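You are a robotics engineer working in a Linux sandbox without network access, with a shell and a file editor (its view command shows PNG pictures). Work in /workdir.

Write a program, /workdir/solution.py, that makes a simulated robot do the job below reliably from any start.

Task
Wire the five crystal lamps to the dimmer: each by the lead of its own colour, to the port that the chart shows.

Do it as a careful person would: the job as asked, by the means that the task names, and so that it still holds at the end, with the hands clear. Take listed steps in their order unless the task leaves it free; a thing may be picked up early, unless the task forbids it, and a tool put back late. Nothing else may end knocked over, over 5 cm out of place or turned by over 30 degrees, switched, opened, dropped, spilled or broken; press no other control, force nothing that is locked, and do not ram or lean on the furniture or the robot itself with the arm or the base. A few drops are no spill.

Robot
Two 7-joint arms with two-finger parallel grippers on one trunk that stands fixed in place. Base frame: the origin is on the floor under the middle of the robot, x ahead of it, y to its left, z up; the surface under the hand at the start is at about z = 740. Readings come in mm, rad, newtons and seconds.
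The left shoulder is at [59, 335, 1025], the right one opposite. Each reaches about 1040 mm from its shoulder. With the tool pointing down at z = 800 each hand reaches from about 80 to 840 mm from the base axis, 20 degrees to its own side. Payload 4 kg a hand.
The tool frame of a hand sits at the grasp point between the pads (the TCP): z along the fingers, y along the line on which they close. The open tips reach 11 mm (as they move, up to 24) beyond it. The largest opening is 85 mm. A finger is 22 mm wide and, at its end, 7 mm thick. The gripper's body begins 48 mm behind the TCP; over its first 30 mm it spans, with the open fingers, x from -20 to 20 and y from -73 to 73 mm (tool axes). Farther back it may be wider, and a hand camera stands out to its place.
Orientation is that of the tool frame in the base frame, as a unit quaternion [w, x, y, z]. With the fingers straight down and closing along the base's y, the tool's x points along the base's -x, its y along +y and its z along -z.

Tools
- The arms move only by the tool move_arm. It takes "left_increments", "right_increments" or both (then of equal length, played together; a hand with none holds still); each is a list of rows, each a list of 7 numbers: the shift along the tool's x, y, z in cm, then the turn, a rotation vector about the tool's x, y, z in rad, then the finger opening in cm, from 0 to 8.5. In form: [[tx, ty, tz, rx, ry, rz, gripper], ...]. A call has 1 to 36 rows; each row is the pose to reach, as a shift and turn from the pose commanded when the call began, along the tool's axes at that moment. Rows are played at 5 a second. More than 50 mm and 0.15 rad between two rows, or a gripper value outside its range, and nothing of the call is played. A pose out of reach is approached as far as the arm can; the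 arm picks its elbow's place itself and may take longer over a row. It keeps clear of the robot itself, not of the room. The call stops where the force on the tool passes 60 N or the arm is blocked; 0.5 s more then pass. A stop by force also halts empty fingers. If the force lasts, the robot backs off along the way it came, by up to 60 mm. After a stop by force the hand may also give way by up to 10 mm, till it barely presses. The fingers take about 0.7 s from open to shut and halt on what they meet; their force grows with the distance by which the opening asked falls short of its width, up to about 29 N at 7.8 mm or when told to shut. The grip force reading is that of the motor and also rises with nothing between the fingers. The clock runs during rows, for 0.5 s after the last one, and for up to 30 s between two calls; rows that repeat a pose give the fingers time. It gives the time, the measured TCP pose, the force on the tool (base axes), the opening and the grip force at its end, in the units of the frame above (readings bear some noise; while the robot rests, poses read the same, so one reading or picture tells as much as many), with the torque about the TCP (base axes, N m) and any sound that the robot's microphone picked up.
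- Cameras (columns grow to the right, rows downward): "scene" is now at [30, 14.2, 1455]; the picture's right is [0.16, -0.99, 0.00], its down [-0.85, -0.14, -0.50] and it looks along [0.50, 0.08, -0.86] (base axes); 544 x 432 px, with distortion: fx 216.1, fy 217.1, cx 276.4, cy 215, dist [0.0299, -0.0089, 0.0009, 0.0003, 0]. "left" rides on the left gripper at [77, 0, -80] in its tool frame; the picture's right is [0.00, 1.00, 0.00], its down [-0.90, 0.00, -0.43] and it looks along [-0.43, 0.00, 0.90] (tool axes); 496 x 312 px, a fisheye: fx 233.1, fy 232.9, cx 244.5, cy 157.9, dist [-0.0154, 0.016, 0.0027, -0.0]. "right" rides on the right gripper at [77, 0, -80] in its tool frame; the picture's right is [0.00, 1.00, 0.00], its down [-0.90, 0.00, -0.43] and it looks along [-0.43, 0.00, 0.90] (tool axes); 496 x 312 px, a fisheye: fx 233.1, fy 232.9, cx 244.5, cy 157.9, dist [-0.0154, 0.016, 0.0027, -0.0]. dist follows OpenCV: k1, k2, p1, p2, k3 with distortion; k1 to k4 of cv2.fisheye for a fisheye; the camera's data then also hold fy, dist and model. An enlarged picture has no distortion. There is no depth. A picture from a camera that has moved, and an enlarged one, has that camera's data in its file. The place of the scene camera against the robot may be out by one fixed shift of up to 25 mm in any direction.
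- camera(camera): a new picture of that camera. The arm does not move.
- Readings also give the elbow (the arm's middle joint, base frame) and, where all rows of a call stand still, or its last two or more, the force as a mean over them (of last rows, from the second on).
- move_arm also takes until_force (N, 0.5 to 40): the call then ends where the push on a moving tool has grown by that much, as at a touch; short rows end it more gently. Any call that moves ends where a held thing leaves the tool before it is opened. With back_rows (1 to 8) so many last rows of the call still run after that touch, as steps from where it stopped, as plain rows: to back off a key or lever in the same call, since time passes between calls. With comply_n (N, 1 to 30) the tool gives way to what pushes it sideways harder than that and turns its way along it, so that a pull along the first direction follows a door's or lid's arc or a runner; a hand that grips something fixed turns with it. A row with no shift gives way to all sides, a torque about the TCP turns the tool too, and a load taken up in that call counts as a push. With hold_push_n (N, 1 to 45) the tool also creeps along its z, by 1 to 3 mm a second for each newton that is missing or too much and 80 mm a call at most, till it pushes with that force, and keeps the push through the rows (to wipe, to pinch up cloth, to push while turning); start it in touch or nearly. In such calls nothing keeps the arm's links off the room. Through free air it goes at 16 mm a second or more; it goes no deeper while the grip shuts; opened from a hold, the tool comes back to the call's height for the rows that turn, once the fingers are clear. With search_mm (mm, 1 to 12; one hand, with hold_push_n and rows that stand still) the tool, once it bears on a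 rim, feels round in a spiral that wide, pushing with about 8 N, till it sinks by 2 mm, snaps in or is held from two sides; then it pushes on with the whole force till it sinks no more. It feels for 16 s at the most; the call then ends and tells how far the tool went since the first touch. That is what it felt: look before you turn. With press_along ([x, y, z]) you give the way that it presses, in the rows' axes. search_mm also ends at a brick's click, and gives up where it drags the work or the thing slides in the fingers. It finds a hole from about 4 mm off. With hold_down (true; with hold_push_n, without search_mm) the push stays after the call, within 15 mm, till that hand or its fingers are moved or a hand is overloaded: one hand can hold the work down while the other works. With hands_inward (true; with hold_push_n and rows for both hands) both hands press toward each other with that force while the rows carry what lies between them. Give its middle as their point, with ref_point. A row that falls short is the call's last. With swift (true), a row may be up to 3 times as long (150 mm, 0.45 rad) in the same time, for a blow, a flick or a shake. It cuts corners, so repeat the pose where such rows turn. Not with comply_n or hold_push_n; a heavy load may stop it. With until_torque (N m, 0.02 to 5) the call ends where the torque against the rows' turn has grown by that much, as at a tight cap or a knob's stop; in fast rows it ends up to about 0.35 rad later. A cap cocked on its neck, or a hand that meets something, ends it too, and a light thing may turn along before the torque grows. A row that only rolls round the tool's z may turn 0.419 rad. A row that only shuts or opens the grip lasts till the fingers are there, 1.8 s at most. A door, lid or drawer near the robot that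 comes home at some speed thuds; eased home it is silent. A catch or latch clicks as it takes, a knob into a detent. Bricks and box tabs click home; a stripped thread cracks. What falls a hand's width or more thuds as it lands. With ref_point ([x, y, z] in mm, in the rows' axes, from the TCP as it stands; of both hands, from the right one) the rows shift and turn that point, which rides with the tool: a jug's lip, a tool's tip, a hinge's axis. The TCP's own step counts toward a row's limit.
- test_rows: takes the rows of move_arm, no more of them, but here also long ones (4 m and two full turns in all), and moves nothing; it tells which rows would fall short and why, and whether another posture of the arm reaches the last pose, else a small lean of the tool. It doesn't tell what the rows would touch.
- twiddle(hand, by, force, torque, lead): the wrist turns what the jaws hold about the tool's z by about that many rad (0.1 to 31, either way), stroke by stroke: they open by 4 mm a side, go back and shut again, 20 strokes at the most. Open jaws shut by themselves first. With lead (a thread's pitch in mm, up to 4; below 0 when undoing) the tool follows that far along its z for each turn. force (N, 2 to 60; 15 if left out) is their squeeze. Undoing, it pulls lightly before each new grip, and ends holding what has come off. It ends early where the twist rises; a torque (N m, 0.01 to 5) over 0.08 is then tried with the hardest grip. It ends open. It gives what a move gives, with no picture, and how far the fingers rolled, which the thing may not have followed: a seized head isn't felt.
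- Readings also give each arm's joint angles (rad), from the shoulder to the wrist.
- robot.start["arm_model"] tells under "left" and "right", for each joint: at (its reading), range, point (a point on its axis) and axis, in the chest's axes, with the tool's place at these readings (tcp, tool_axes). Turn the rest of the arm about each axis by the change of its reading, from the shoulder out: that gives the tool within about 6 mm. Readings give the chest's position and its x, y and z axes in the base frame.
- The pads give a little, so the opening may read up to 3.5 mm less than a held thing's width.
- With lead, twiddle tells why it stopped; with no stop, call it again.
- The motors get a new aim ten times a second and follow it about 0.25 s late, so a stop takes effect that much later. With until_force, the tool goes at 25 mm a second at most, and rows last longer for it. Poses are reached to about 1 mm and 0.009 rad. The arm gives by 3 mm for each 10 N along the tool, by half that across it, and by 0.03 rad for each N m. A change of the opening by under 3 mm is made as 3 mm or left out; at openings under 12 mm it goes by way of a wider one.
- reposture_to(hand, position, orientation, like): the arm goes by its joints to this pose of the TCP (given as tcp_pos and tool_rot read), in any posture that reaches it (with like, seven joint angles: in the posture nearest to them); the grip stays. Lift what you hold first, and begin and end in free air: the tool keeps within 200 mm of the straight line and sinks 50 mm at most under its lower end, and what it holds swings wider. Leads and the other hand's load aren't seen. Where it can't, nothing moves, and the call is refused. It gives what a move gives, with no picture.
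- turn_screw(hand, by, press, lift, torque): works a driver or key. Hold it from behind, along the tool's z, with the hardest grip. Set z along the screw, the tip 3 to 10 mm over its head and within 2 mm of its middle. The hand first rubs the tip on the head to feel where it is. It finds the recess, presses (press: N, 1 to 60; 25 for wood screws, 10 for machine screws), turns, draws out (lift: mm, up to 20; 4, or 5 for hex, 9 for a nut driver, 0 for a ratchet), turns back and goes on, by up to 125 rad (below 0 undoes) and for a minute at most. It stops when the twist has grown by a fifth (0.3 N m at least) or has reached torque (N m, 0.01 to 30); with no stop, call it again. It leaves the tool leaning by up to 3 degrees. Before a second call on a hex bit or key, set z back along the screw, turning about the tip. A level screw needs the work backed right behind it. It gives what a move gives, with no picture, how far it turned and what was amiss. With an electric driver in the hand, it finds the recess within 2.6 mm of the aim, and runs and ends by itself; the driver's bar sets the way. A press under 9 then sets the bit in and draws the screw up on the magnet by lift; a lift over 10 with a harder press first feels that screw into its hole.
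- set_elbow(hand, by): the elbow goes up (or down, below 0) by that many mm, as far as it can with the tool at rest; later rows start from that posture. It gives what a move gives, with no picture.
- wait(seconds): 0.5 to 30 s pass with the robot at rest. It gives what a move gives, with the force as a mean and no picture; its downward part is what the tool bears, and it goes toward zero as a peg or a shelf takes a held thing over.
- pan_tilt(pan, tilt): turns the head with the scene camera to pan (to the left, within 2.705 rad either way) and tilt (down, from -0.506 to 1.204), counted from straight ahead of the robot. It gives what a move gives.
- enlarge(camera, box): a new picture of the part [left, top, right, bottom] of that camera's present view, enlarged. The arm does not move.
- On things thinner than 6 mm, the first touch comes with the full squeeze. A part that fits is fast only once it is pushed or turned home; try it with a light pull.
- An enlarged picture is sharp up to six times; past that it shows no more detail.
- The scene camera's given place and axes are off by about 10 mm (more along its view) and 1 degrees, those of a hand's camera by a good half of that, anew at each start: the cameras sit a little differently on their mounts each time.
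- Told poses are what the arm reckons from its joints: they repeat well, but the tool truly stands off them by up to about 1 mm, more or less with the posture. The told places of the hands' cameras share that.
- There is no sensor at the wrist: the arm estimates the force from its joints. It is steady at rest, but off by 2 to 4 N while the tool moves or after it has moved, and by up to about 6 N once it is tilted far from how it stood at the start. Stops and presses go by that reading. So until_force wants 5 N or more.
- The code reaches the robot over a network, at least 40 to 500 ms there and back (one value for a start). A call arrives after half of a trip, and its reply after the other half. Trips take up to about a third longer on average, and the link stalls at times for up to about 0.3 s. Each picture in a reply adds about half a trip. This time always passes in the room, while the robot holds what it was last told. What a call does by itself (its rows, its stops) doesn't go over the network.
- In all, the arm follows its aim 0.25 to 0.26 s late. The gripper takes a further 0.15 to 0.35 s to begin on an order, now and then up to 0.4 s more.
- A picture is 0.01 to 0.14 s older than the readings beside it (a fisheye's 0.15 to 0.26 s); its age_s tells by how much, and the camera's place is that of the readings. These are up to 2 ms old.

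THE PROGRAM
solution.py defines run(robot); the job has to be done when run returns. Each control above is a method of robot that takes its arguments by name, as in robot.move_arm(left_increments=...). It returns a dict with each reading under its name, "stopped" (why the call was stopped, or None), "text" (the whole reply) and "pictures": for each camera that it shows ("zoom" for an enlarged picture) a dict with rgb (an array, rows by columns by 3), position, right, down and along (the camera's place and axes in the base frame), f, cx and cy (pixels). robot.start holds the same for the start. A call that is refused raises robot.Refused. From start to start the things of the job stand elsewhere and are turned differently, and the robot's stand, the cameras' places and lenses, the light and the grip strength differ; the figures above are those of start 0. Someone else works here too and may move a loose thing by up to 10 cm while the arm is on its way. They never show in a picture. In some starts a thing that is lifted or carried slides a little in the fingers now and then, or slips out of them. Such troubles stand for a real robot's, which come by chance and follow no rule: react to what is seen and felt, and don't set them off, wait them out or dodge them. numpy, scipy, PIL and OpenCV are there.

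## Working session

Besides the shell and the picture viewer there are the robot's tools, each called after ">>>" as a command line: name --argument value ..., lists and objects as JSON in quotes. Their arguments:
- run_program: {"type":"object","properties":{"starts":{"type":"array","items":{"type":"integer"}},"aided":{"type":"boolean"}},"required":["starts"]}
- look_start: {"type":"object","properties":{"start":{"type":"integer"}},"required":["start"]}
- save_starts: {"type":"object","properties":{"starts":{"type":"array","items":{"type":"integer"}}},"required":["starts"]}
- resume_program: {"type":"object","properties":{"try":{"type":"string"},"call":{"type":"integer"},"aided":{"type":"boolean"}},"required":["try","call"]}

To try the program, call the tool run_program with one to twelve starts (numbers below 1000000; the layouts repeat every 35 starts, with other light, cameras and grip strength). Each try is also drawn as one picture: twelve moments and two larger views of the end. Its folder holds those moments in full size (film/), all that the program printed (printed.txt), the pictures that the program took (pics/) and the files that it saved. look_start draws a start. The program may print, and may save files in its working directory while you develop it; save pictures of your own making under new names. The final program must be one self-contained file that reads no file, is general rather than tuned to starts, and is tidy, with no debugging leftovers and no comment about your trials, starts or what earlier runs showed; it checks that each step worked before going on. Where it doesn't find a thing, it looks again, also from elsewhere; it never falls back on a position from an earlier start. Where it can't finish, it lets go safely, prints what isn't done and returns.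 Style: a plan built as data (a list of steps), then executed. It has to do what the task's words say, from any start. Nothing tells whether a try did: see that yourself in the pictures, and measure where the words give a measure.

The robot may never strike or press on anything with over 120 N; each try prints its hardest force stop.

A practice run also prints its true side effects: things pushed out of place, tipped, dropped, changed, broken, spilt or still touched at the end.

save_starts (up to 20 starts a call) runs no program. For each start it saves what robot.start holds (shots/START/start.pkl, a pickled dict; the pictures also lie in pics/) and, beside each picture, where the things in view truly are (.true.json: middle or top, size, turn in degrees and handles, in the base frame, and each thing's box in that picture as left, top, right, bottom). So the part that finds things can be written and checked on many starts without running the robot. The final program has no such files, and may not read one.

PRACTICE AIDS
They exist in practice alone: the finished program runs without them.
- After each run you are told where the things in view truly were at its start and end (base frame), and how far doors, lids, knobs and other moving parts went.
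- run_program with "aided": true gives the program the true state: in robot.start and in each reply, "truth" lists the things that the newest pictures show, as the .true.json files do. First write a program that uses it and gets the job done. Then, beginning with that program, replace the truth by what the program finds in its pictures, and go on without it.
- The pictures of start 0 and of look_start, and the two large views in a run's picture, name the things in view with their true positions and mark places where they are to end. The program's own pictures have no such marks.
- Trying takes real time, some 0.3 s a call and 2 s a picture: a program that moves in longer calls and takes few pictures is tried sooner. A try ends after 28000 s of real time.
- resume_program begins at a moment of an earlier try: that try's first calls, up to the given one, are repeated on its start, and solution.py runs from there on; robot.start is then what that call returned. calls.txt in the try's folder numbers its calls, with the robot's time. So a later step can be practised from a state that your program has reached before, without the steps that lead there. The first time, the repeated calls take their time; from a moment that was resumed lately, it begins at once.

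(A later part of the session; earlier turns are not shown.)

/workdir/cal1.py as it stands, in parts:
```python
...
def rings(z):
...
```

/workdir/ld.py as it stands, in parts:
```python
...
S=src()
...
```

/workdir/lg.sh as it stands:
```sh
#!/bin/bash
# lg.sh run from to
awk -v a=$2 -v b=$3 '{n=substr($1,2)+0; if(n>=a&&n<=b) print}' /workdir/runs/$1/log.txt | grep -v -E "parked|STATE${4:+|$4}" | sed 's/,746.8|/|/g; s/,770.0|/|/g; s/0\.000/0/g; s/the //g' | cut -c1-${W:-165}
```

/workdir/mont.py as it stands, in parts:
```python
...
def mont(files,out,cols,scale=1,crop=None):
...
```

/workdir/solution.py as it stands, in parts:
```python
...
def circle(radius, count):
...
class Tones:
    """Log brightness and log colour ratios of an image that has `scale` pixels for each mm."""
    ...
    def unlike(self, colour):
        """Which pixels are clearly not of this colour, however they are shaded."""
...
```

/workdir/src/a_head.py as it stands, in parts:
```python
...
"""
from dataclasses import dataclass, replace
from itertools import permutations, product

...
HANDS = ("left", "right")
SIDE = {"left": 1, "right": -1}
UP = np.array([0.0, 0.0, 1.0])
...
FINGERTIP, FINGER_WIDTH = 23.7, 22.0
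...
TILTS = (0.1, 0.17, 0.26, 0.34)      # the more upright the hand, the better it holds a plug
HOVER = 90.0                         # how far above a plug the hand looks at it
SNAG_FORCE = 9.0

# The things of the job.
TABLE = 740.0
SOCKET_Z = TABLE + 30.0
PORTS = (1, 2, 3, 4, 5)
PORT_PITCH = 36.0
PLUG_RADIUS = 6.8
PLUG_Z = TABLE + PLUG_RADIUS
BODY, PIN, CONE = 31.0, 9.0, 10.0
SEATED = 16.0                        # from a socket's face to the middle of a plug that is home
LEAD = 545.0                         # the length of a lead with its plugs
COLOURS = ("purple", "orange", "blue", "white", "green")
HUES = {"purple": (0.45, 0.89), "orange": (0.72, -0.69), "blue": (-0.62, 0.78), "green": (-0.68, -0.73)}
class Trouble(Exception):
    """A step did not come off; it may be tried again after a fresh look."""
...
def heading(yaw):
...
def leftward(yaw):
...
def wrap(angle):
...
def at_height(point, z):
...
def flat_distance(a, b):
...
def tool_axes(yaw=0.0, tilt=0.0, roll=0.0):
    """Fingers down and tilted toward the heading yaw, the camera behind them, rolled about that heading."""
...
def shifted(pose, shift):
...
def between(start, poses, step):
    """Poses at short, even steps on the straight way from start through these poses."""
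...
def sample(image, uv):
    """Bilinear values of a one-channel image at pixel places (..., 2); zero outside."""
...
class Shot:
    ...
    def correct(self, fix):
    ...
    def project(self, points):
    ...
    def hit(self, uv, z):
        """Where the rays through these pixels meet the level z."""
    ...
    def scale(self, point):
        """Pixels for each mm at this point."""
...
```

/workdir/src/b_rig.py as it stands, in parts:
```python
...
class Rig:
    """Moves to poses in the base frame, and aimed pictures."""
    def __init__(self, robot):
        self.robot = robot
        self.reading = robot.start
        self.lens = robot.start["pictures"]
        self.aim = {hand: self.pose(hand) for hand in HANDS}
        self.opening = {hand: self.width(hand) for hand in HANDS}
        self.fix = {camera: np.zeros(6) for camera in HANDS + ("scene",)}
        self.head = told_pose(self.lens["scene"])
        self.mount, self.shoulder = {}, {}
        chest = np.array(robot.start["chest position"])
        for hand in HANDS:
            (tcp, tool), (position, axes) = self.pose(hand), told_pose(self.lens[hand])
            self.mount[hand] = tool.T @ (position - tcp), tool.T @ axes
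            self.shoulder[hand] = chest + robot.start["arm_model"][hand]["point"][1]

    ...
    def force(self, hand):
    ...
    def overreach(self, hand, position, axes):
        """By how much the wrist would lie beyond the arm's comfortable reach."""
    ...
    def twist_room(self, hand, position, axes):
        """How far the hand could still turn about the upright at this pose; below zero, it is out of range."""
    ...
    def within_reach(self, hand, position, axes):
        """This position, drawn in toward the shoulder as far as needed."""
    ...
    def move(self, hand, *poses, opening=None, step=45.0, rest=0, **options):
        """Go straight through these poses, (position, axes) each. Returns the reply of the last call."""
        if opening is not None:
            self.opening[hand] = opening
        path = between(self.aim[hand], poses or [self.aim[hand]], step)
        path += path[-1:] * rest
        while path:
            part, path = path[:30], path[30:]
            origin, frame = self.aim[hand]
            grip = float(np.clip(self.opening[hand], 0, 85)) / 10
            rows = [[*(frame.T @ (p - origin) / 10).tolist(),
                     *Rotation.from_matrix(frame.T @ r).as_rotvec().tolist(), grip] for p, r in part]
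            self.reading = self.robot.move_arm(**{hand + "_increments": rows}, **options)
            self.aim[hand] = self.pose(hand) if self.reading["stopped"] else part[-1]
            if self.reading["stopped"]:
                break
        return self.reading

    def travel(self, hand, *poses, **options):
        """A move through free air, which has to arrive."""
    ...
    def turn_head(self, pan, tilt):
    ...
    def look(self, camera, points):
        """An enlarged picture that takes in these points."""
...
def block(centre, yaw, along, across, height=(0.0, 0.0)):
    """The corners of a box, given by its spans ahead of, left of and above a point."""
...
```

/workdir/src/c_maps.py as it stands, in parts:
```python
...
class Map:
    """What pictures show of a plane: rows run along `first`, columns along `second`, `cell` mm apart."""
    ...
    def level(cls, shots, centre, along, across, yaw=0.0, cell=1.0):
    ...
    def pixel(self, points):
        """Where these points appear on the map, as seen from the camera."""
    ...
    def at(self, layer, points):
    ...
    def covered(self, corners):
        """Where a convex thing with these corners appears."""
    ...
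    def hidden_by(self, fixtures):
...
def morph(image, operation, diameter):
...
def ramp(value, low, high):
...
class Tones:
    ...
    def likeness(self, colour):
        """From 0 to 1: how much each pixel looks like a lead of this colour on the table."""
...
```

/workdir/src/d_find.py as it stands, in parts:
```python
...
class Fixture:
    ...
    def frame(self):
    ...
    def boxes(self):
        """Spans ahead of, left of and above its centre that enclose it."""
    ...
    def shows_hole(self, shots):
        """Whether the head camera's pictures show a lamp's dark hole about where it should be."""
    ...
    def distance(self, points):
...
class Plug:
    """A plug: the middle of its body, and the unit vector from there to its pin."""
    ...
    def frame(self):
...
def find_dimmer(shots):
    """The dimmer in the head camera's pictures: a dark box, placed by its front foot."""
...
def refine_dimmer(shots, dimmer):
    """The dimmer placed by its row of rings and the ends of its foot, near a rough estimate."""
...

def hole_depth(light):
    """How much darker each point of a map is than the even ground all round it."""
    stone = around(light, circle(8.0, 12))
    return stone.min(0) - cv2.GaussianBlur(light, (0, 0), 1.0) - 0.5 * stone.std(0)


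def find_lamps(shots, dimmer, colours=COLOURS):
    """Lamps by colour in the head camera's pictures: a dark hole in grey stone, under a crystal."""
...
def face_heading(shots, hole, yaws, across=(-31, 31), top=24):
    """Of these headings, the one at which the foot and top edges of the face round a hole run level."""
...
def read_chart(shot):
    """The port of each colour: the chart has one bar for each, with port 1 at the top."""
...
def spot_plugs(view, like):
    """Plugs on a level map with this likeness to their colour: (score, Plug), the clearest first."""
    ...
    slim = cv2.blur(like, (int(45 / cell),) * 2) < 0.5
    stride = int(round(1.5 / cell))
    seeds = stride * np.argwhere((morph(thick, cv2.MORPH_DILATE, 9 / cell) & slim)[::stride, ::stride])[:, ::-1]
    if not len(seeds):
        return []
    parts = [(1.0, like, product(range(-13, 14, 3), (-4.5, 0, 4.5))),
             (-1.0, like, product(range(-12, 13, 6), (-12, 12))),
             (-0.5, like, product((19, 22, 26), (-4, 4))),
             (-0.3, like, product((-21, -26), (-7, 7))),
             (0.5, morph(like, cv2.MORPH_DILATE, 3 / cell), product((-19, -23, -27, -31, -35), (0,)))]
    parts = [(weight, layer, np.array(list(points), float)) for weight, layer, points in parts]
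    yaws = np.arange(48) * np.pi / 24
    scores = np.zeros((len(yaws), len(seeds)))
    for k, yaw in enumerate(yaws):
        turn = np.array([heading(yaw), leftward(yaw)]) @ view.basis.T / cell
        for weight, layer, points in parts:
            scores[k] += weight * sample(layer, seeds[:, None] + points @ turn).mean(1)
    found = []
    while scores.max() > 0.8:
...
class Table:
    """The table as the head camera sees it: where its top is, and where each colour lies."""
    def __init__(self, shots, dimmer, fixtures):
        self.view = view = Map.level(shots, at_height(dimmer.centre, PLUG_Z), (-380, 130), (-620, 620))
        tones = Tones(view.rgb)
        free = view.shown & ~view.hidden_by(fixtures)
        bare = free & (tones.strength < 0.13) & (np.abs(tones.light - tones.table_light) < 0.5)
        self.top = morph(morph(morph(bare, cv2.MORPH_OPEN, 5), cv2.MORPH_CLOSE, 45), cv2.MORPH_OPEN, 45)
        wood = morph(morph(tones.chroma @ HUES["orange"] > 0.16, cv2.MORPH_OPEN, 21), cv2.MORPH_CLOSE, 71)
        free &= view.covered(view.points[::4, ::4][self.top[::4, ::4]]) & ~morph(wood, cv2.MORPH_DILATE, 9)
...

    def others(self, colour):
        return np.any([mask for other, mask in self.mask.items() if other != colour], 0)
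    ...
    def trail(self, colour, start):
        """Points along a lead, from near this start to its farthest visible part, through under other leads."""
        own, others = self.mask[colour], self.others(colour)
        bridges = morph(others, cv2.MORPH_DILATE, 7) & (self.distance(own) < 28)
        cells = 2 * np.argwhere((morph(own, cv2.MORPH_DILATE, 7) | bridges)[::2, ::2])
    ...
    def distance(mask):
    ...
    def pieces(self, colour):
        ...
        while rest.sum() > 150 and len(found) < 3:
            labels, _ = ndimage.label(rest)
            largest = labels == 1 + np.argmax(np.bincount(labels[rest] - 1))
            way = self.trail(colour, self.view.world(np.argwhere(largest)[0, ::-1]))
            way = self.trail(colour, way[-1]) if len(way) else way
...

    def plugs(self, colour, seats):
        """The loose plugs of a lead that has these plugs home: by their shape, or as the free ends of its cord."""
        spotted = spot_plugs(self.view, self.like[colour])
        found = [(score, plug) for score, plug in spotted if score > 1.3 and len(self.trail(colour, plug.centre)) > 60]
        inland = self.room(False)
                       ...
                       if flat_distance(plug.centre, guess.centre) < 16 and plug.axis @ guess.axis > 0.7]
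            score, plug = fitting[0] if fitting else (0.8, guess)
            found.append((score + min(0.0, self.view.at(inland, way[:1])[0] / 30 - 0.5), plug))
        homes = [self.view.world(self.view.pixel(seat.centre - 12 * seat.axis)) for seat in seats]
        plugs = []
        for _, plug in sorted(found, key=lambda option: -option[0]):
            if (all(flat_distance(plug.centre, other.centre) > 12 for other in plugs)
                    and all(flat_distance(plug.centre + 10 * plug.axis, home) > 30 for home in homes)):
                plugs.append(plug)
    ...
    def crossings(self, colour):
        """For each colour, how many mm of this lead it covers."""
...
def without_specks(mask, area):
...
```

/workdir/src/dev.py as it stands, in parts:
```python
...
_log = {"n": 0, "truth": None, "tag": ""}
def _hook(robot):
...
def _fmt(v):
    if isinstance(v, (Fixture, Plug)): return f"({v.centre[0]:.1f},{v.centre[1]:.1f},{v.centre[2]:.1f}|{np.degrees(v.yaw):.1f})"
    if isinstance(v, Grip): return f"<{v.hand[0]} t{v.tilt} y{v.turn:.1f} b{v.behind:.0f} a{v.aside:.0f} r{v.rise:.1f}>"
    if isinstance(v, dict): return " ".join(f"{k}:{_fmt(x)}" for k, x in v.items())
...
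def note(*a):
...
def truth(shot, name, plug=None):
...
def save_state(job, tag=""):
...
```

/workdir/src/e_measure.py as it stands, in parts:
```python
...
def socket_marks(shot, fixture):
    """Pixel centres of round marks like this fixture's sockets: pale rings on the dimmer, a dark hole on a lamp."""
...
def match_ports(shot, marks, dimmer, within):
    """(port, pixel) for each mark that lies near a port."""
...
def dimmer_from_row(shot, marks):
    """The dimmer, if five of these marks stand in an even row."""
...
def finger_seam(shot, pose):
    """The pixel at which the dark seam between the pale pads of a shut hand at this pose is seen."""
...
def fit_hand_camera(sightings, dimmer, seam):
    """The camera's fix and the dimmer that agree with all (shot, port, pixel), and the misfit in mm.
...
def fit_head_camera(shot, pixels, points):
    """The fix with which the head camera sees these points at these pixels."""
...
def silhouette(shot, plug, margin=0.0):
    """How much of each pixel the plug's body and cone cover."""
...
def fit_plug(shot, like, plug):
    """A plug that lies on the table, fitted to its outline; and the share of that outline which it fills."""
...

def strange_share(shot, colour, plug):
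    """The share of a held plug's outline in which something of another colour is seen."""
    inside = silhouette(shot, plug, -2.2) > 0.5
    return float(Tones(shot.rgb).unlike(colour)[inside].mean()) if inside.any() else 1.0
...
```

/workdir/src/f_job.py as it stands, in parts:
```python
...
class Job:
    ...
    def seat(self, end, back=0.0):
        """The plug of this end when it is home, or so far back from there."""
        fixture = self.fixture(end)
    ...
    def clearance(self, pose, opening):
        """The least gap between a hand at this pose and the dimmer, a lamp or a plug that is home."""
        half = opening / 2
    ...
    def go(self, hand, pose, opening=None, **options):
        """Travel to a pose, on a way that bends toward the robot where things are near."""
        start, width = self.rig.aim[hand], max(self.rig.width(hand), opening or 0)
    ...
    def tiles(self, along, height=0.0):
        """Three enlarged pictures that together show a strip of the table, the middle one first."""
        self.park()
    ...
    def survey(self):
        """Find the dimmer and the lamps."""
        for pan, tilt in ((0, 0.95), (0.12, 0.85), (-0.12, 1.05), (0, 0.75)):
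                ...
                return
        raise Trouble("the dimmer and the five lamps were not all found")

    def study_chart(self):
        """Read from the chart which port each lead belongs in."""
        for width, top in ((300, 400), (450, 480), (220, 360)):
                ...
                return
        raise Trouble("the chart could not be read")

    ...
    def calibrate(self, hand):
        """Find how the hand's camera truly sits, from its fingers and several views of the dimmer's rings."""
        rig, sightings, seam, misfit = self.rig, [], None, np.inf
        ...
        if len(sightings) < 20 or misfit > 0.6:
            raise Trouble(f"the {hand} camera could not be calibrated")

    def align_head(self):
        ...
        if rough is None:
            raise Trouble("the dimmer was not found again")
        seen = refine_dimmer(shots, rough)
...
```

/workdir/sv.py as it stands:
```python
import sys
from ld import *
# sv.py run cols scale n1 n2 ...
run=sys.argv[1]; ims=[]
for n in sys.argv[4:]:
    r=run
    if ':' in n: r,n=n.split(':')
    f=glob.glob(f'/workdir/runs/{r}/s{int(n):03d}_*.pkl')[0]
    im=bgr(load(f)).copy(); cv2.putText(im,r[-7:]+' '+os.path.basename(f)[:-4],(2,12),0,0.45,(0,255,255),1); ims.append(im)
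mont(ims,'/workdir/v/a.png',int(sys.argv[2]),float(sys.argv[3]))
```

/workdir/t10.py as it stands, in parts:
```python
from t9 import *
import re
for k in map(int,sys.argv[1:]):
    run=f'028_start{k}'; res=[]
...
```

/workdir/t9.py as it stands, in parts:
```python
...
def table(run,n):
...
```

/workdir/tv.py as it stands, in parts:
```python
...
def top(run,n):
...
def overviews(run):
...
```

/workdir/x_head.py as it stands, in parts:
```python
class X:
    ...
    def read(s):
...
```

View /workdir/v/a.png

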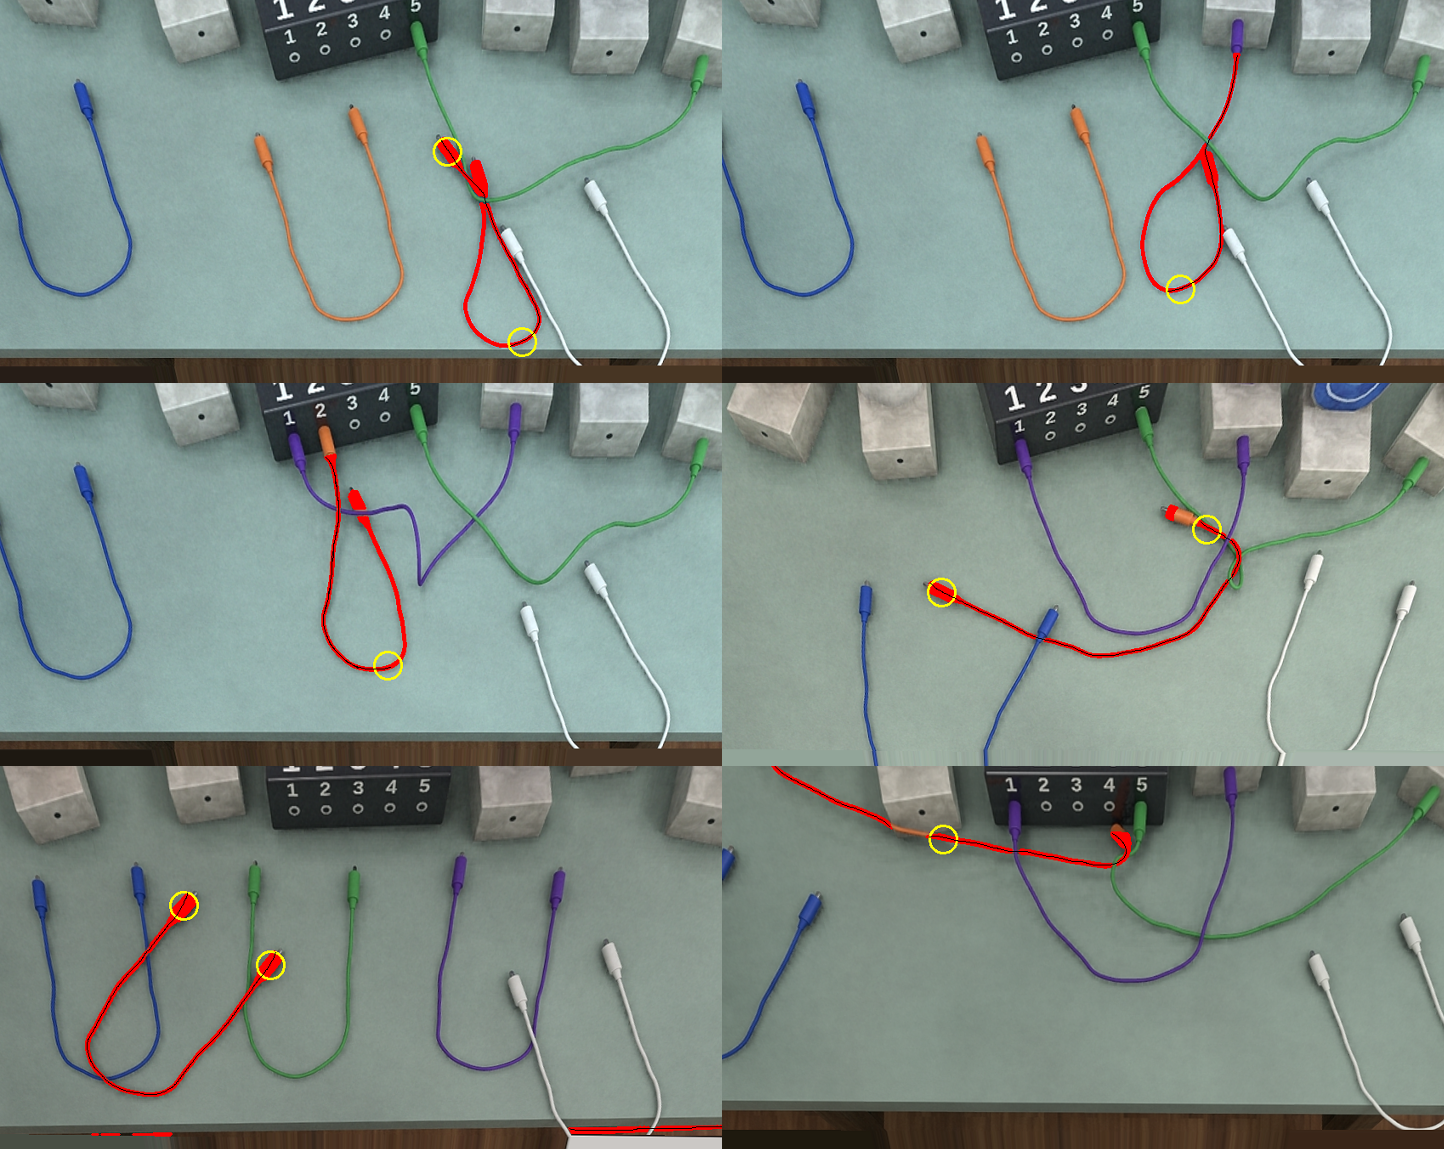

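```bash
cd /workdir; python3 - <<'E'
p='src/d_find.py'; s=open(p).read()
a=s.index("        free = view.shown & ~view.hidden_by(fixtures)\n        bare"); b=s.index("    def others(self")
s=s[:a]+'''        self.hidden = view.hidden_by(fixtures)
        free = view.shown & ~self.hidden
        bare = free & (tones.strength < 0.13) & (np.abs(tones.light - tones.table_light) < 0.5)
        bare = largest_part(morph(morph(bare, cv2.MORPH_OPEN, 5), cv2.MORPH_CLOSE, 15))
        self.top = morph(morph(bare, cv2.MORPH_CLOSE, 45), cv2.MORPH_OPEN, 45)
        wood = morph(morph(tones.chroma @ HUES["orange"] > 0.16, cv2.MORPH_OPEN, 33), cv2.MORPH_CLOSE, 71)
        free &= view.covered(view.points[::4, ::4][self.top[::4, ::4]]) & ~morph(wood, cv2.MORPH_DILATE, 15)
        self.like, self.mask = {}, {}
        for colour in COLOURS:
            like = tones.likeness(colour) * free
            self.mask[colour] = without_specks(morph(like > 0.35, cv2.MORPH_OPEN, 3), 25)
            if colour in HUES and self.mask[colour].any():
                like *= ramp(tones.strength / np.percentile(tones.strength[self.mask[colour]], 85), 0.35, 0.65)
            self.like[colour] = like

'''+s[b:]
s=s.replace("bridges = morph(others, cv2.MORPH_DILATE, 7) &","bridges = morph(others | self.hidden, cv2.MORPH_DILATE, 7) &")
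s=s.replace('''            labels, _ = ndimage.label(rest)
            largest = labels == 1 + np.argmax(np.bincount(labels[rest] - 1))
''','''            largest = largest_part(rest)
''')
s+='''

def largest_part(mask):
    labels, _ = ndimage.label(mask)
    return labels == 1 + np.argmax(np.bincount(labels[mask] - 1, minlength=1))
'''
s=s.replace("if score > 1.3 and len(self.trail","if score > 1.0 and len(self.trail")
s=s.replace('''            score, plug = fitting[0] if fitting else (0.8, guess)
            found.append((score + min(0.0, self.view.at(inland, way[:1])[0] / 30 - 0.5), plug))
''','''            score, plug = fitting[0] if fitting else (0.8, guess)
            beyond = way[0] + np.array([14 * heading(guess.yaw + turn) for turn in np.arange(-1.2, 1.3, 0.2)])
            score += 0.2 - 0.5 * self.view.at(self.mask[colour], beyond).max()
            found.append((score + min(0.0, self.view.at(inland, way[:1])[0] / 30 - 0.5), plug))
''')
open(p,'w').write(s)
E
(python3 t10.py 0 1 2 3 > o1.txt &  python3 t10.py 4 5 7 6 > o2.txt; wait); cat o1.txt o2.txt | cut -c1-600;python3 t11.py 028_start2:2:purple 028_start2:4:purple 028_start2:8:orange 028_start3:6:orange 028_start6:0:orange 028_start5:11:orange | sed 's/array//g'
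```

```text
0 57 3.0 []
1 79 4.0 []
2 92 5.0 []
3 88 5.0 [(4, 'or', 5, 42, [504.0, -203.0, 754.0]), (5, 'or', 5, 42, [504.0, -203.0, 754.0])]
4 88 12.0 []
5 134 2.0 [(11, 'or', 209, 6, [637.0, -14.0, 754.0]), (12, 'or', 209, 6, [637.0, -14.0, 754.0]), (13, 'or', 209, 6, [637.0, -14.0, 754.0])]
7 164 8.0 []
6 122 5.0 [(21, 'bl', 4, 45, [345.0, 63.0, 747.0])]
[[560.0, -26.0, 747.0], [531.0, -61.0, 747.0]] [(1.5, ([564., -22., 747.])), (1.16, ([534., -58., 747.])), (0.95, ([490., -68., 747.]))]
[[675.0, -101.0, 771.0], [541.0, -72.0, 747.0]] [(1.4, ([548., -68., 747.])), (0.91, ([518., -72., 747.])), (0.88, ([ 668., -102.,  747.]))]
[[648.0, 115.0, 770.0], [594.0, 81.0, 747.0]] [(1.3, ([600.,  84., 747.])), (1.1, ([644., 116., 747.])), (0.91, ([566.,  72., 747.]))]
[[425.0, 91.0, 747.0], [515.0, -193.0, 748.0]] [(1.5, ([ 517., -193.,  747.])), (1.5, ([427.,  89., 747.])), (0.95, ([ 499., -229.,  747.]))]
[[529.0, 182.0, 747.0], [459.0, 82.0, 747.0]] [(1.5, ([456.,  80., 747.])), (1.5, ([526., 182., 747.])), (1.1, ([ 264., -286.,  747.]))]
[[739.0, 384.0, 770.0], [637.0, -14.0, 754.0]] [(1.09, ([637., 195., 747.])), (1.07, ([661., 275., 747.])), (1.05, ([605.,  13., 747.]))]
```

```bash
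cd /workdir; python3 - <<'E'
p='src/d_find.py'; s=open(p).read()
s=s.replace("""             (-0.3, like, product((-21, -26), (-7, 7))),
""","""             (-0.3, like, product((-21, -26), (-7, 7))),
             (-0.3, morph(like, cv2.MORPH_DILATE, 7 / cell), product((29, 33, 37), (0,))),
""")
open(p,'w').write(s)
E
(python3 t10.py 0 1 2 3 > o1.txt &  python3 t10.py 4 5 7 6 > o2.txt; wait); cat o1.txt o2.txt | cut -c1-600; ./lg.sh 028_start6 262 296 " to " | head -30
```

```text
0 57 3.0 []
1 79 4.0 []
2 92 5.0 []
3 88 5.0 [(4, 'or', 5, 42, [504.0, -203.0, 754.0]), (5, 'or', 5, 42, [504.0, -203.0, 754.0])]
4 88 12.0 []
5 134 2.0 [(11, 'or', 211, 6, [637.0, -14.0, 754.0]), (12, 'or', 209, 6, [637.0, -14.0, 754.0]), (13, 'or', 209, 6, [637.0, -14.0, 754.0])]
7 164 8.0 []
6 122 5.0 [(21, 'bl', 4, 45, [345.0, 63.0, 747.0])]
c263 s88 t440 examine orange <r t0.1 y0.0 b-1 a0 r-0.7> head (437.2,-146.7|-82.5) fine (436.7,-140.7|-78.3) 0.94 [T [-0.38 1.4 2.2] -1.7 83]
c263 s88 t440   options [[0 -1.0] [0 2] [0 12] [159.0 22] [433.0 48] [89.0 60]]
c266 s88 t446   shut <r t0.1 y0.0 b-1 a0 r-0.7> 13.2 [-1.0 -0.70 4.2] [1.6 -1.9 1.0]
c267 s89 t446   hold 13.2 0.33 [T [-0.99 0.39 1.2] -0.75 83]
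c268 s89 t448 TROUBLE orange plug does not sit cleanly in fingers
c273 s92 t453 loose white [[1.5 (465.2,-322.7|-15.0)] [1.0 (457.2,-104.7|0.0)]]
c275 s93 t459 examine white <r t0.1 y0.0 b-1 a0 r-0.7> head (457.2,-104.7|0.0) fine (457.6,-100.5|5.5) 0.88 [T [0.33 -0.51 0.20] -0.46 90]
c275 s93 t459   options [[232.8 -1.0] [3.0 2] [89.0 12] [415.0 22] [164.5 48] [3.8 60] [0 72]]
c278 s93 t466   shut <r t0.1 y0.0 b2 a0 r4.5> 13.2 [1.0 -1.5 4.4] [-0.20 -2.2 0.020]
c279 s94 t466   hold 13.2 0.09 [T [1.1 -0.43 0.20] -0.46 90]
c281 s94 t469   spot (391.2,-22.7|0.0)
c282 s94 t474   lay_down right hand was stopped: stopped in row 3 (right hand): force on tool changed by as much as was asked; commanded pose now lies on row's line,
c290 s97 t483 MOVED dimmer (621.2,-22.7|1.3) (465.2,-46.4|-30.4)
c290 s97 t483 loose white [[1.5 (407.2,-40.4|15.0)] [1.4 (455.2,-330.4|-37.5)]]
c292 s98 t490 examine white <l t0.1 y0.0 b-1 a0 r-0.7> head (407.2,-40.4|15.0) fine (406.8,-37.9|19.2) 0.93 [T [0.12 -0.12 0.20] -0.19 90]
c292 s98 t490   options [[0 -1.0] [0 2] [16.0 12] [200.0 22] [234.5 38] [138.5 48] [0 60] [0 72]]
c295 s98 t495   shut <l t0.1 y0.0 b-1 a0 r-0.7> 13.5 [0.20 0.90 0.40] [-0.77 0.12 0.82]
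c296 s99 t495   hold 13.5 0 [T [0.12 -0.24 0.20] -0.19 90]
```

```bash
cd /workdir; python3 - <<'E'
p='src/d_find.py'; s=open(p).read()
s=s.replace('''        free &= view.covered(view.points[::4, ::4][self.top[::4, ::4]]) & ~morph(wood, cv2.MORPH_DILATE, 15)
''','''        free &= view.covered(view.points[::4, ::4][self.top[::4, ::4]]) & ~morph(wood, cv2.MORPH_DILATE, 15)
        fronts = np.any([view.covered(block(f.centre, f.yaw, (0, 20), *f.boxes()[0][1:])) for f in fixtures], 0)
''').replace("like = tones.likeness(colour) * free\n","like = tones.likeness(colour) * (free | fronts & (colour in HUES))\n")
s=s.replace("self.view.pixel(seat.centre - 12 * seat.axis)) for seat in seats]","self.view.pixel(seat.centre)) for seat in seats]")
s=s.replace("all(flat_distance(plug.centre + 10 * plug.axis, home) > 30 for home in homes)","all(flat_distance(plug.centre + ahead * plug.axis, home) > 21 for home in homes for ahead in (0, 25))")
open(p,'w').write(s)
E
(python3 t10.py 0 1 2 3 > o1.txt &  python3 t10.py 4 5 7 6 > o2.txt; wait); cat o1.txt o2.txt | cut -c1-600; python3 - <<'E'
import sys; sys.path.insert(0,'/workdir')
from t9 import *
ims=[]
for run,i in (('028_start0',0),('028_start0',-1),('028_start3',0),('028_start3',-1),('028_start6',0),('028_start6',-1)):
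    t=table(run,overviews(run)[i]); d=t.dimmer
    m=S.Map.level(t.shots,S.at_height(d.centre,808),(-200,130),(-170,170),d.yaw)
    ims.append(np.clip(m.rgb,0,255).astype(np.uint8)[::-1,::-1,::-1].copy())
mont(ims,'/workdir/v/a.png',6,0.75)
E
```

```text
0 57 3.0 []
1 79 4.0 []
2 92 5.0 []
3 88 5.0 [(4, 'or', 5, 42, [504.0, -203.0, 754.0]), (5, 'or', 5, 42, [504.0, -203.0, 754.0])]
4 88 12.0 []
5 134 2.0 [(11, 'or', 9, 54, [637.0, -14.0, 754.0]), (12, 'or', 9, 54, [637.0, -14.0, 754.0]), (13, 'or', 9, 54, [637.0, -14.0, 754.0])]
7 164 8.0 []
6 122 5.0 [(21, 'bl', 4, 45, [345.0, 63.0, 747.0])]
```

View /workdir/v/a.png

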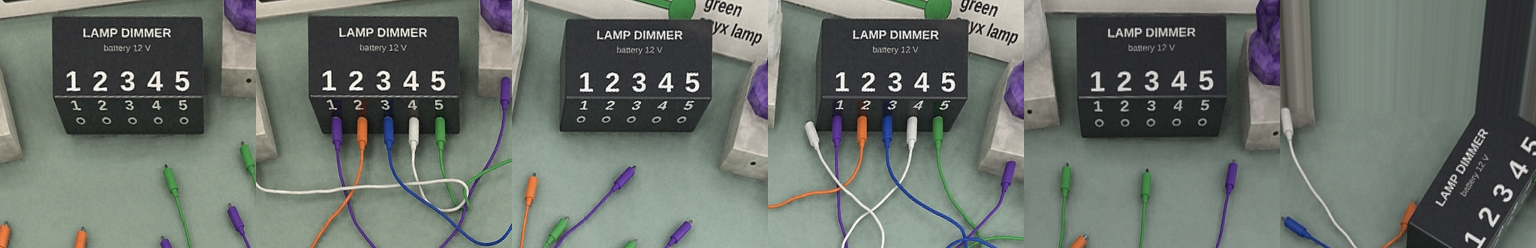

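```bash
cd /workdir; python3 sv.py 028_start6 6 0.52 73 74 89 93 94 028_start3:68; cat runs/028_start*/log.txt | grep -E " hold " | awk '{print $6}' | sort -g | awk '{a[NR]=$1} END{for(i=NR-24;i<=NR;i++) printf "%s ",a[i]; print NR}'
```

```text
0.000 0.001 0.001 0.001 0.001 0.001 0.002 0.002 0.002 0.004 0.004 0.004 0.005 0.006 0.035 0.06 0.06 0.09 0.12 0.13 0.29 0.29 0.31 0.33 0.34 204
```

View /workdir/v/a.png

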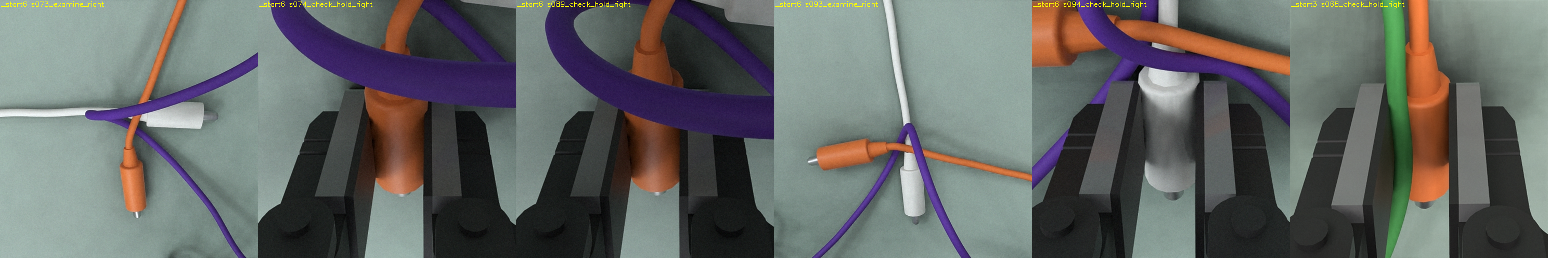

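```bash
cd /workdir; python3 - <<'E'
p='src/b_rig.py'; s=open(p).read()
s=s.replace('''        self.mount, self.shoulder = {}, {}
''','''        self.mount, self.shoulder = {}, {}
        self.heard = set()
''')
s=s.replace('''            self.reading = self.robot.move_arm(**{hand + "_increments": rows}, **options)
''','''            self.reading = self.robot.move_arm(**{hand + "_increments": rows}, **options)
            self.heard.update(re.findall(r"\\b(snap|pop)\\b", self.reading["text"]))
''')
open(p,'w').write(s)
p='src/a_head.py'; s=open(p).read()
s=s.replace('from dataclasses import','import re\nfrom dataclasses import')
s=s.replace("SNAG_FORCE = 9.0\n","SNAG_FORCE = 9.0                     # a lead that pulls harder than this has caught on something\n")
s=s.replace("PORTS = (1,","DIMMER_TOP = TABLE + 68.0\nPORTS = (1,")
open(p,'w').write(s)

p='src/d_find.py'; s=open(p).read()
s=s.replace('''def hole_depth(light):''','''def top_print(shots, dimmer, spare=0):
    """A grey map of the print on the dimmer's top, and of so much more all round it."""
    spans = (4 - spare, 104 + spare), (-94 - spare, 94 + spare)
    view = Map.level(shots, at_height(dimmer.centre, DIMMER_TOP), *spans, dimmer.yaw, cell=2.0)
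    return cv2.GaussianBlur(view.rgb.mean(-1), (0, 0), 1.0)


def follow_dimmer(shots, dimmer, pattern):
    """The dimmer, found by this pattern of its top near where it stood; None if it is not seen."""
    best, spare = (0.6, None), 140
    for turn in sorted(np.arange(-16, 17) * 0.05, key=abs):
        turned = replace(dimmer, yaw=dimmer.yaw + turn)
        match = cv2.matchTemplate(top_print(shots, turned, spare), pattern, cv2.TM_CCOEFF_NORMED)
        _, score, _, (column, row) = cv2.minMaxLoc(match)
        if score > best[0]:
            best = score, replace(turned, centre=dimmer.centre + [2 * row - spare, 2 * column - spare, 0] @ turned.frame)
        if score > 0.92:
            break
    return best[1]


def shows_plug(shots, seat, colour):
    """Whether the head camera's pictures show a plug of this colour at this seat."""
    tones = Tones(Map.level(shots, seat.centre + 4 * UP, (-90, 10), (-40, 40), seat.yaw).rgb)
    like = tones.likeness(colour) if colour in HUES else (tones.light > tones.table_light - 0.4) * (tones.strength < 0.45)
    return cv2.blur(like.astype(np.float32), (7, 13))[88:93, 32:49].max() > 0.6


def hole_depth(light):''')
open(p,'w').write(s)

p='src/e_measure.py'; s=open(p).read()
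s=s[:s.index("\n\ndef strange_share(")]+'''
def plug_pitch(shot, plug):
    """How far the nose of a plug that rests on the table points down, from where its rims are seen."""
    rims = [(BODY / 2, 6.0, range(-40, 41, 10)), (-BODY / 2, 6.0, (-135, -127, -120, -112, 112, 120, 127, 135)),
            (-BODY / 2, 6.0, range(-45, 46, 15)), (-BODY / 2 - CONE, 3.0, range(-60, 61, 20))]
    along, across, up, weights = np.array([(place, radius * np.sin(angle), radius * np.cos(angle), 1 / len(angles))
                                           for place, radius, angles in rims for angle in np.radians(angles)]).T
    shifts, pitches = np.array(list(product(np.arange(-4, 4.1, 0.2), np.arange(-0.12, 0.24, 0.01)))).T
    cos, sin = np.cos(pitches)[:, None], np.sin(pitches)[:, None]
    local = np.broadcast_arrays(shifts[:, None] + cos * along + sin * up, across, BODY / 2 * abs(sin) - sin * along + cos * up)
    points = plug.centre + np.stack(local, -1) @ plug.frame
    log = np.log(cv2.GaussianBlur(shot.rgb.astype(np.float32), (0, 0), 1.0) + 20)
    ahead, behind = (np.array([sample(layer, shot.project(points + step * plug.axis)) for layer in cv2.split(log)])
                     for step in (0.5, -0.5))
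    return float(pitches[np.argmax(np.minimum(np.linalg.norm(ahead - behind, axis=0), 0.6) @ weights)])


def strange_share(shot, colour, plug):
    """The share of a held plug's outline in which something of another colour is seen."""
    inside = silhouette(shot, plug, -2.2) > 0.5
    return float(Tones(shot.rgb).unlike(colour)[inside].mean()) if inside.any() else 1.0


class Surroundings:
    """A close view of the table round a place on a lead: the lead's own points, and those of other leads."""

    def __init__(self, shot, colour, place, fixtures):
        self.view = view = Map.level([shot], place.centre, (-70, 60), (-60, 60), place.yaw, cell=0.5)
        tones, free = Tones(view.rgb, 2.0), view.shown & ~view.hidden_by(fixtures)
        self.like = tones.likeness(colour) * free
        others = (np.max([tones.likeness(other) for other in COLOURS if other != colour], 0) > 0.5) & free
        self.own, self.others = (morph(mask, cv2.MORPH_OPEN, 5) for mask in (self.like > 0.5, others))
        self.grey = tones.strength < 0.4

    def coordinates(self, place):
        return np.moveaxis((self.view.points - place.centre) @ place.frame[:2].T, -1, 0)

    def cord_near(self, place):
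        """The stretch of the lead's own cord that runs past this place, if there is one."""
        along, across = self.coordinates(place)
        labels, count = ndimage.label(self.own & (abs(along) < 14) & (abs(across) < 32))
        stretches = [(along[labels == k], across[labels == k]) for k in range(1, count + 1)]
        lines = [np.polyfit(a, b, 1) for a, b in stretches if np.ptp(a) > 22 and len(a) < 4 * 9 * 28]
        if not lines:
            return None
        slope, aside = min(lines, key=lambda line: abs(line[1]))
        return Plug(place.centre + aside * place.frame[1], heading(place.yaw + np.arctan(slope)))

    def obstacles(self, place):
        """What is not this plug or stretch of cord, with its coordinates."""
        along, across = self.coordinates(place)
        pin = self.grey & (abs(along - BODY / 2 - PIN / 2) < 8) & (abs(across) < 4)
        found = self.others & ~pin | self.own & (abs(across) > 11) & (along > -BODY / 2 - CONE)
        return along[found], across[found]

    def in_the_way(self, place, half_width):
        """The area of other cords in a strip across this place, as long as the fingers are wide."""
        along, across = self.obstacles(place)
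        return 0.25 * np.count_nonzero((abs(along - 2) < 17) & (abs(across) < half_width))

    def way_out(self, plug):
        """How far the plug has to be drawn back to get it from under what lies on its nose."""
        along, across = self.obstacles(plug)
        over = along[(abs(across) < 4) & (along > 0) & (along < 30)]
        return 38 - float(over.min()) if len(over) > 20 else 0.0
'''
open(p,'w').write(s)
E
git mv 2>/dev/null; rm src/f_job.py
cat > src/f_hand.py <<'E'


# ---------------------------------------------------------------------------------- gripping and pushing

@dataclass(frozen=True)
class Grip:
    """How a hand takes a plug or a cord.

    `tilt` and `turn` are the hand's, `rise` is the height of its fingertips over the table, and `pitch`
    tells how far the plug's nose pointed down when it was taken.
    """
    hand: str
    tilt: float
    kind: str = "firm"
    turn: float = 0.0
    rise: float = -0.7
    pitch: float = 0.0

    @property
    def opening(self):
        return (17.0 if self.kind == "cord" else 23.0) + 25 * abs(np.sin(self.turn))

    @property
    def forward(self):
        return np.cos(self.turn) > 0

    def pose(self, plug):
        axes = tool_axes(plug.yaw + self.turn, self.tilt + self.pitch)
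        centre = PLUG_RADIUS + BODY / 2 * abs(np.sin(self.pitch))
        height = FINGERTIP * np.cos(self.tilt) + FINGER_WIDTH / 2 * np.sin(self.tilt) + self.rise - centre
        ahead = 1.0 if self.kind == "firm" else -2.0
        return plug.centre + ahead * plug.axis - height / np.cos(self.tilt) * axes[:, 2], axes


@dataclass
class End:
    """One end of a connection: the lead's colour, and the dimmer's port or, with None, the lamp."""
    colour: str
    port: int = None
    done: bool = False

    def __str__(self):
        return f"the {self.colour} lead in " + (f"port {self.port}" if self.port else "its lamp")


class Push:
    """Moves of a hand with a plug in the axes of a socket: ahead, left and up from where the plug is home.

    The arm gives by about 0.65 mm for each newton, so how far it lags behind its aim tells how hard it pushes.
    """

    def __init__(self, rig, grip, seat):
        self.rig, self.hand, self.frame = rig, grip.hand, seat.frame
        self.home, self.socket = grip.pose(seat), seat.centre + SEATED * seat.axis
        self.unloaded = self.frame @ rig.force(self.hand)
        rig.heard.discard("snap")

    @property
    def snapped(self):
        return "snap" in self.rig.heard

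    @property
    def depth(self):
        return float((self.rig.pose(self.hand)[0] - self.home[0]) @ self.frame[0])

    def through(self, *points, nod=0.0):
        turn = Rotation.from_rotvec(nod * self.frame[1]).as_matrix()
        home = self.socket + turn @ (self.home[0] - self.socket), turn @ self.home[1]
        reply = self.rig.move(self.hand, *[shifted(home, np.array(point) @ self.frame) for point in points], step=12)
        note("   to", np.array(points[-1], float), self.frame @ (self.rig.pose(self.hand)[0] - self.home[0]), self.frame @ self.rig.force(self.hand) - self.unloaded, "SNAP" * self.snapped)  #dev
        if reply["stopped"]:
            raise Trouble(f"the push was stopped: {reply['stopped']}")

    def touch(self, up):
        """Creep ahead until the pin bears lightly. Returns the depth at which it does."""
        self.through((-13, 0, up))
        self.unloaded = self.frame @ self.rig.force(self.hand)
        for aim in np.arange(-8.0, 7.0, 1.5):
            self.through((aim, 0, up))
            if self.snapped or aim - self.depth > 2.0:
                return self.depth
        raise Trouble("the pin met nothing")

    def enter(self, up):
        """Circle the pin under a light push. Returns the depth of the socket's mouth if the pin sinks in."""
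        mouth = self.touch(up)
        if not self.snapped:
            spiral = np.column_stack([np.linspace(2.5, 6.5, 16), np.tile(circle(4.5, 8), (2, 1))]) + [mouth, 0, up + 0.5]
            self.through(*spiral, (mouth + 6.5, 0, up + 0.3))
        return mouth if self.snapped or self.depth > mouth + 1.0 else None

    def press(self, aim, up, deepest, lag=22.0):
        """Push harder step by step until the plug snaps home. Bearing down keeps the socket's base from sliding."""
        left = 0.0
        while not self.snapped and aim - self.depth < lag and self.depth < deepest:
            back, aside, lift = self.frame @ self.rig.force(self.hand) - self.unloaded
            bear = np.clip(0.9 * (-back - 4), 0, 10)
            aim, left, up = aim + 1.3, left + 0.5 * aside, up - np.clip(0.7 * (bear - lift), -2, 3)
            self.through((aim, left, up), nod=0.0025 * bear)
        return self.snapped

    def ease(self):
        """Take the load off the plug."""
        self.rig.move(self.hand, shifted(self.rig.pose(self.hand), -self.frame[0]), rest=1)
E
cat > src/g_scene.py <<'E'


# ---------------------------------------------------------------------------------- the workplace

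class Workplace:
    """Where the dimmer and the lamps stand, which plugs are home, and how the hands get about between them."""

    def __init__(self, robot):
        self.rig = Rig(robot)
        self.dimmer, self.pattern, self.lamps, self.ends = None, None, {}, []

    # -- room to move

    @property
    def fixtures(self):
        return [fixture for fixture in (self.dimmer, *self.lamps.values()) if fixture]

    def fixture(self, end):
        return self.dimmer if end.port else self.lamps[end.colour]

    def seat(self, end, back=0.0):
        """The plug of this end when it is home, or so far back from there."""
        fixture = self.fixture(end)
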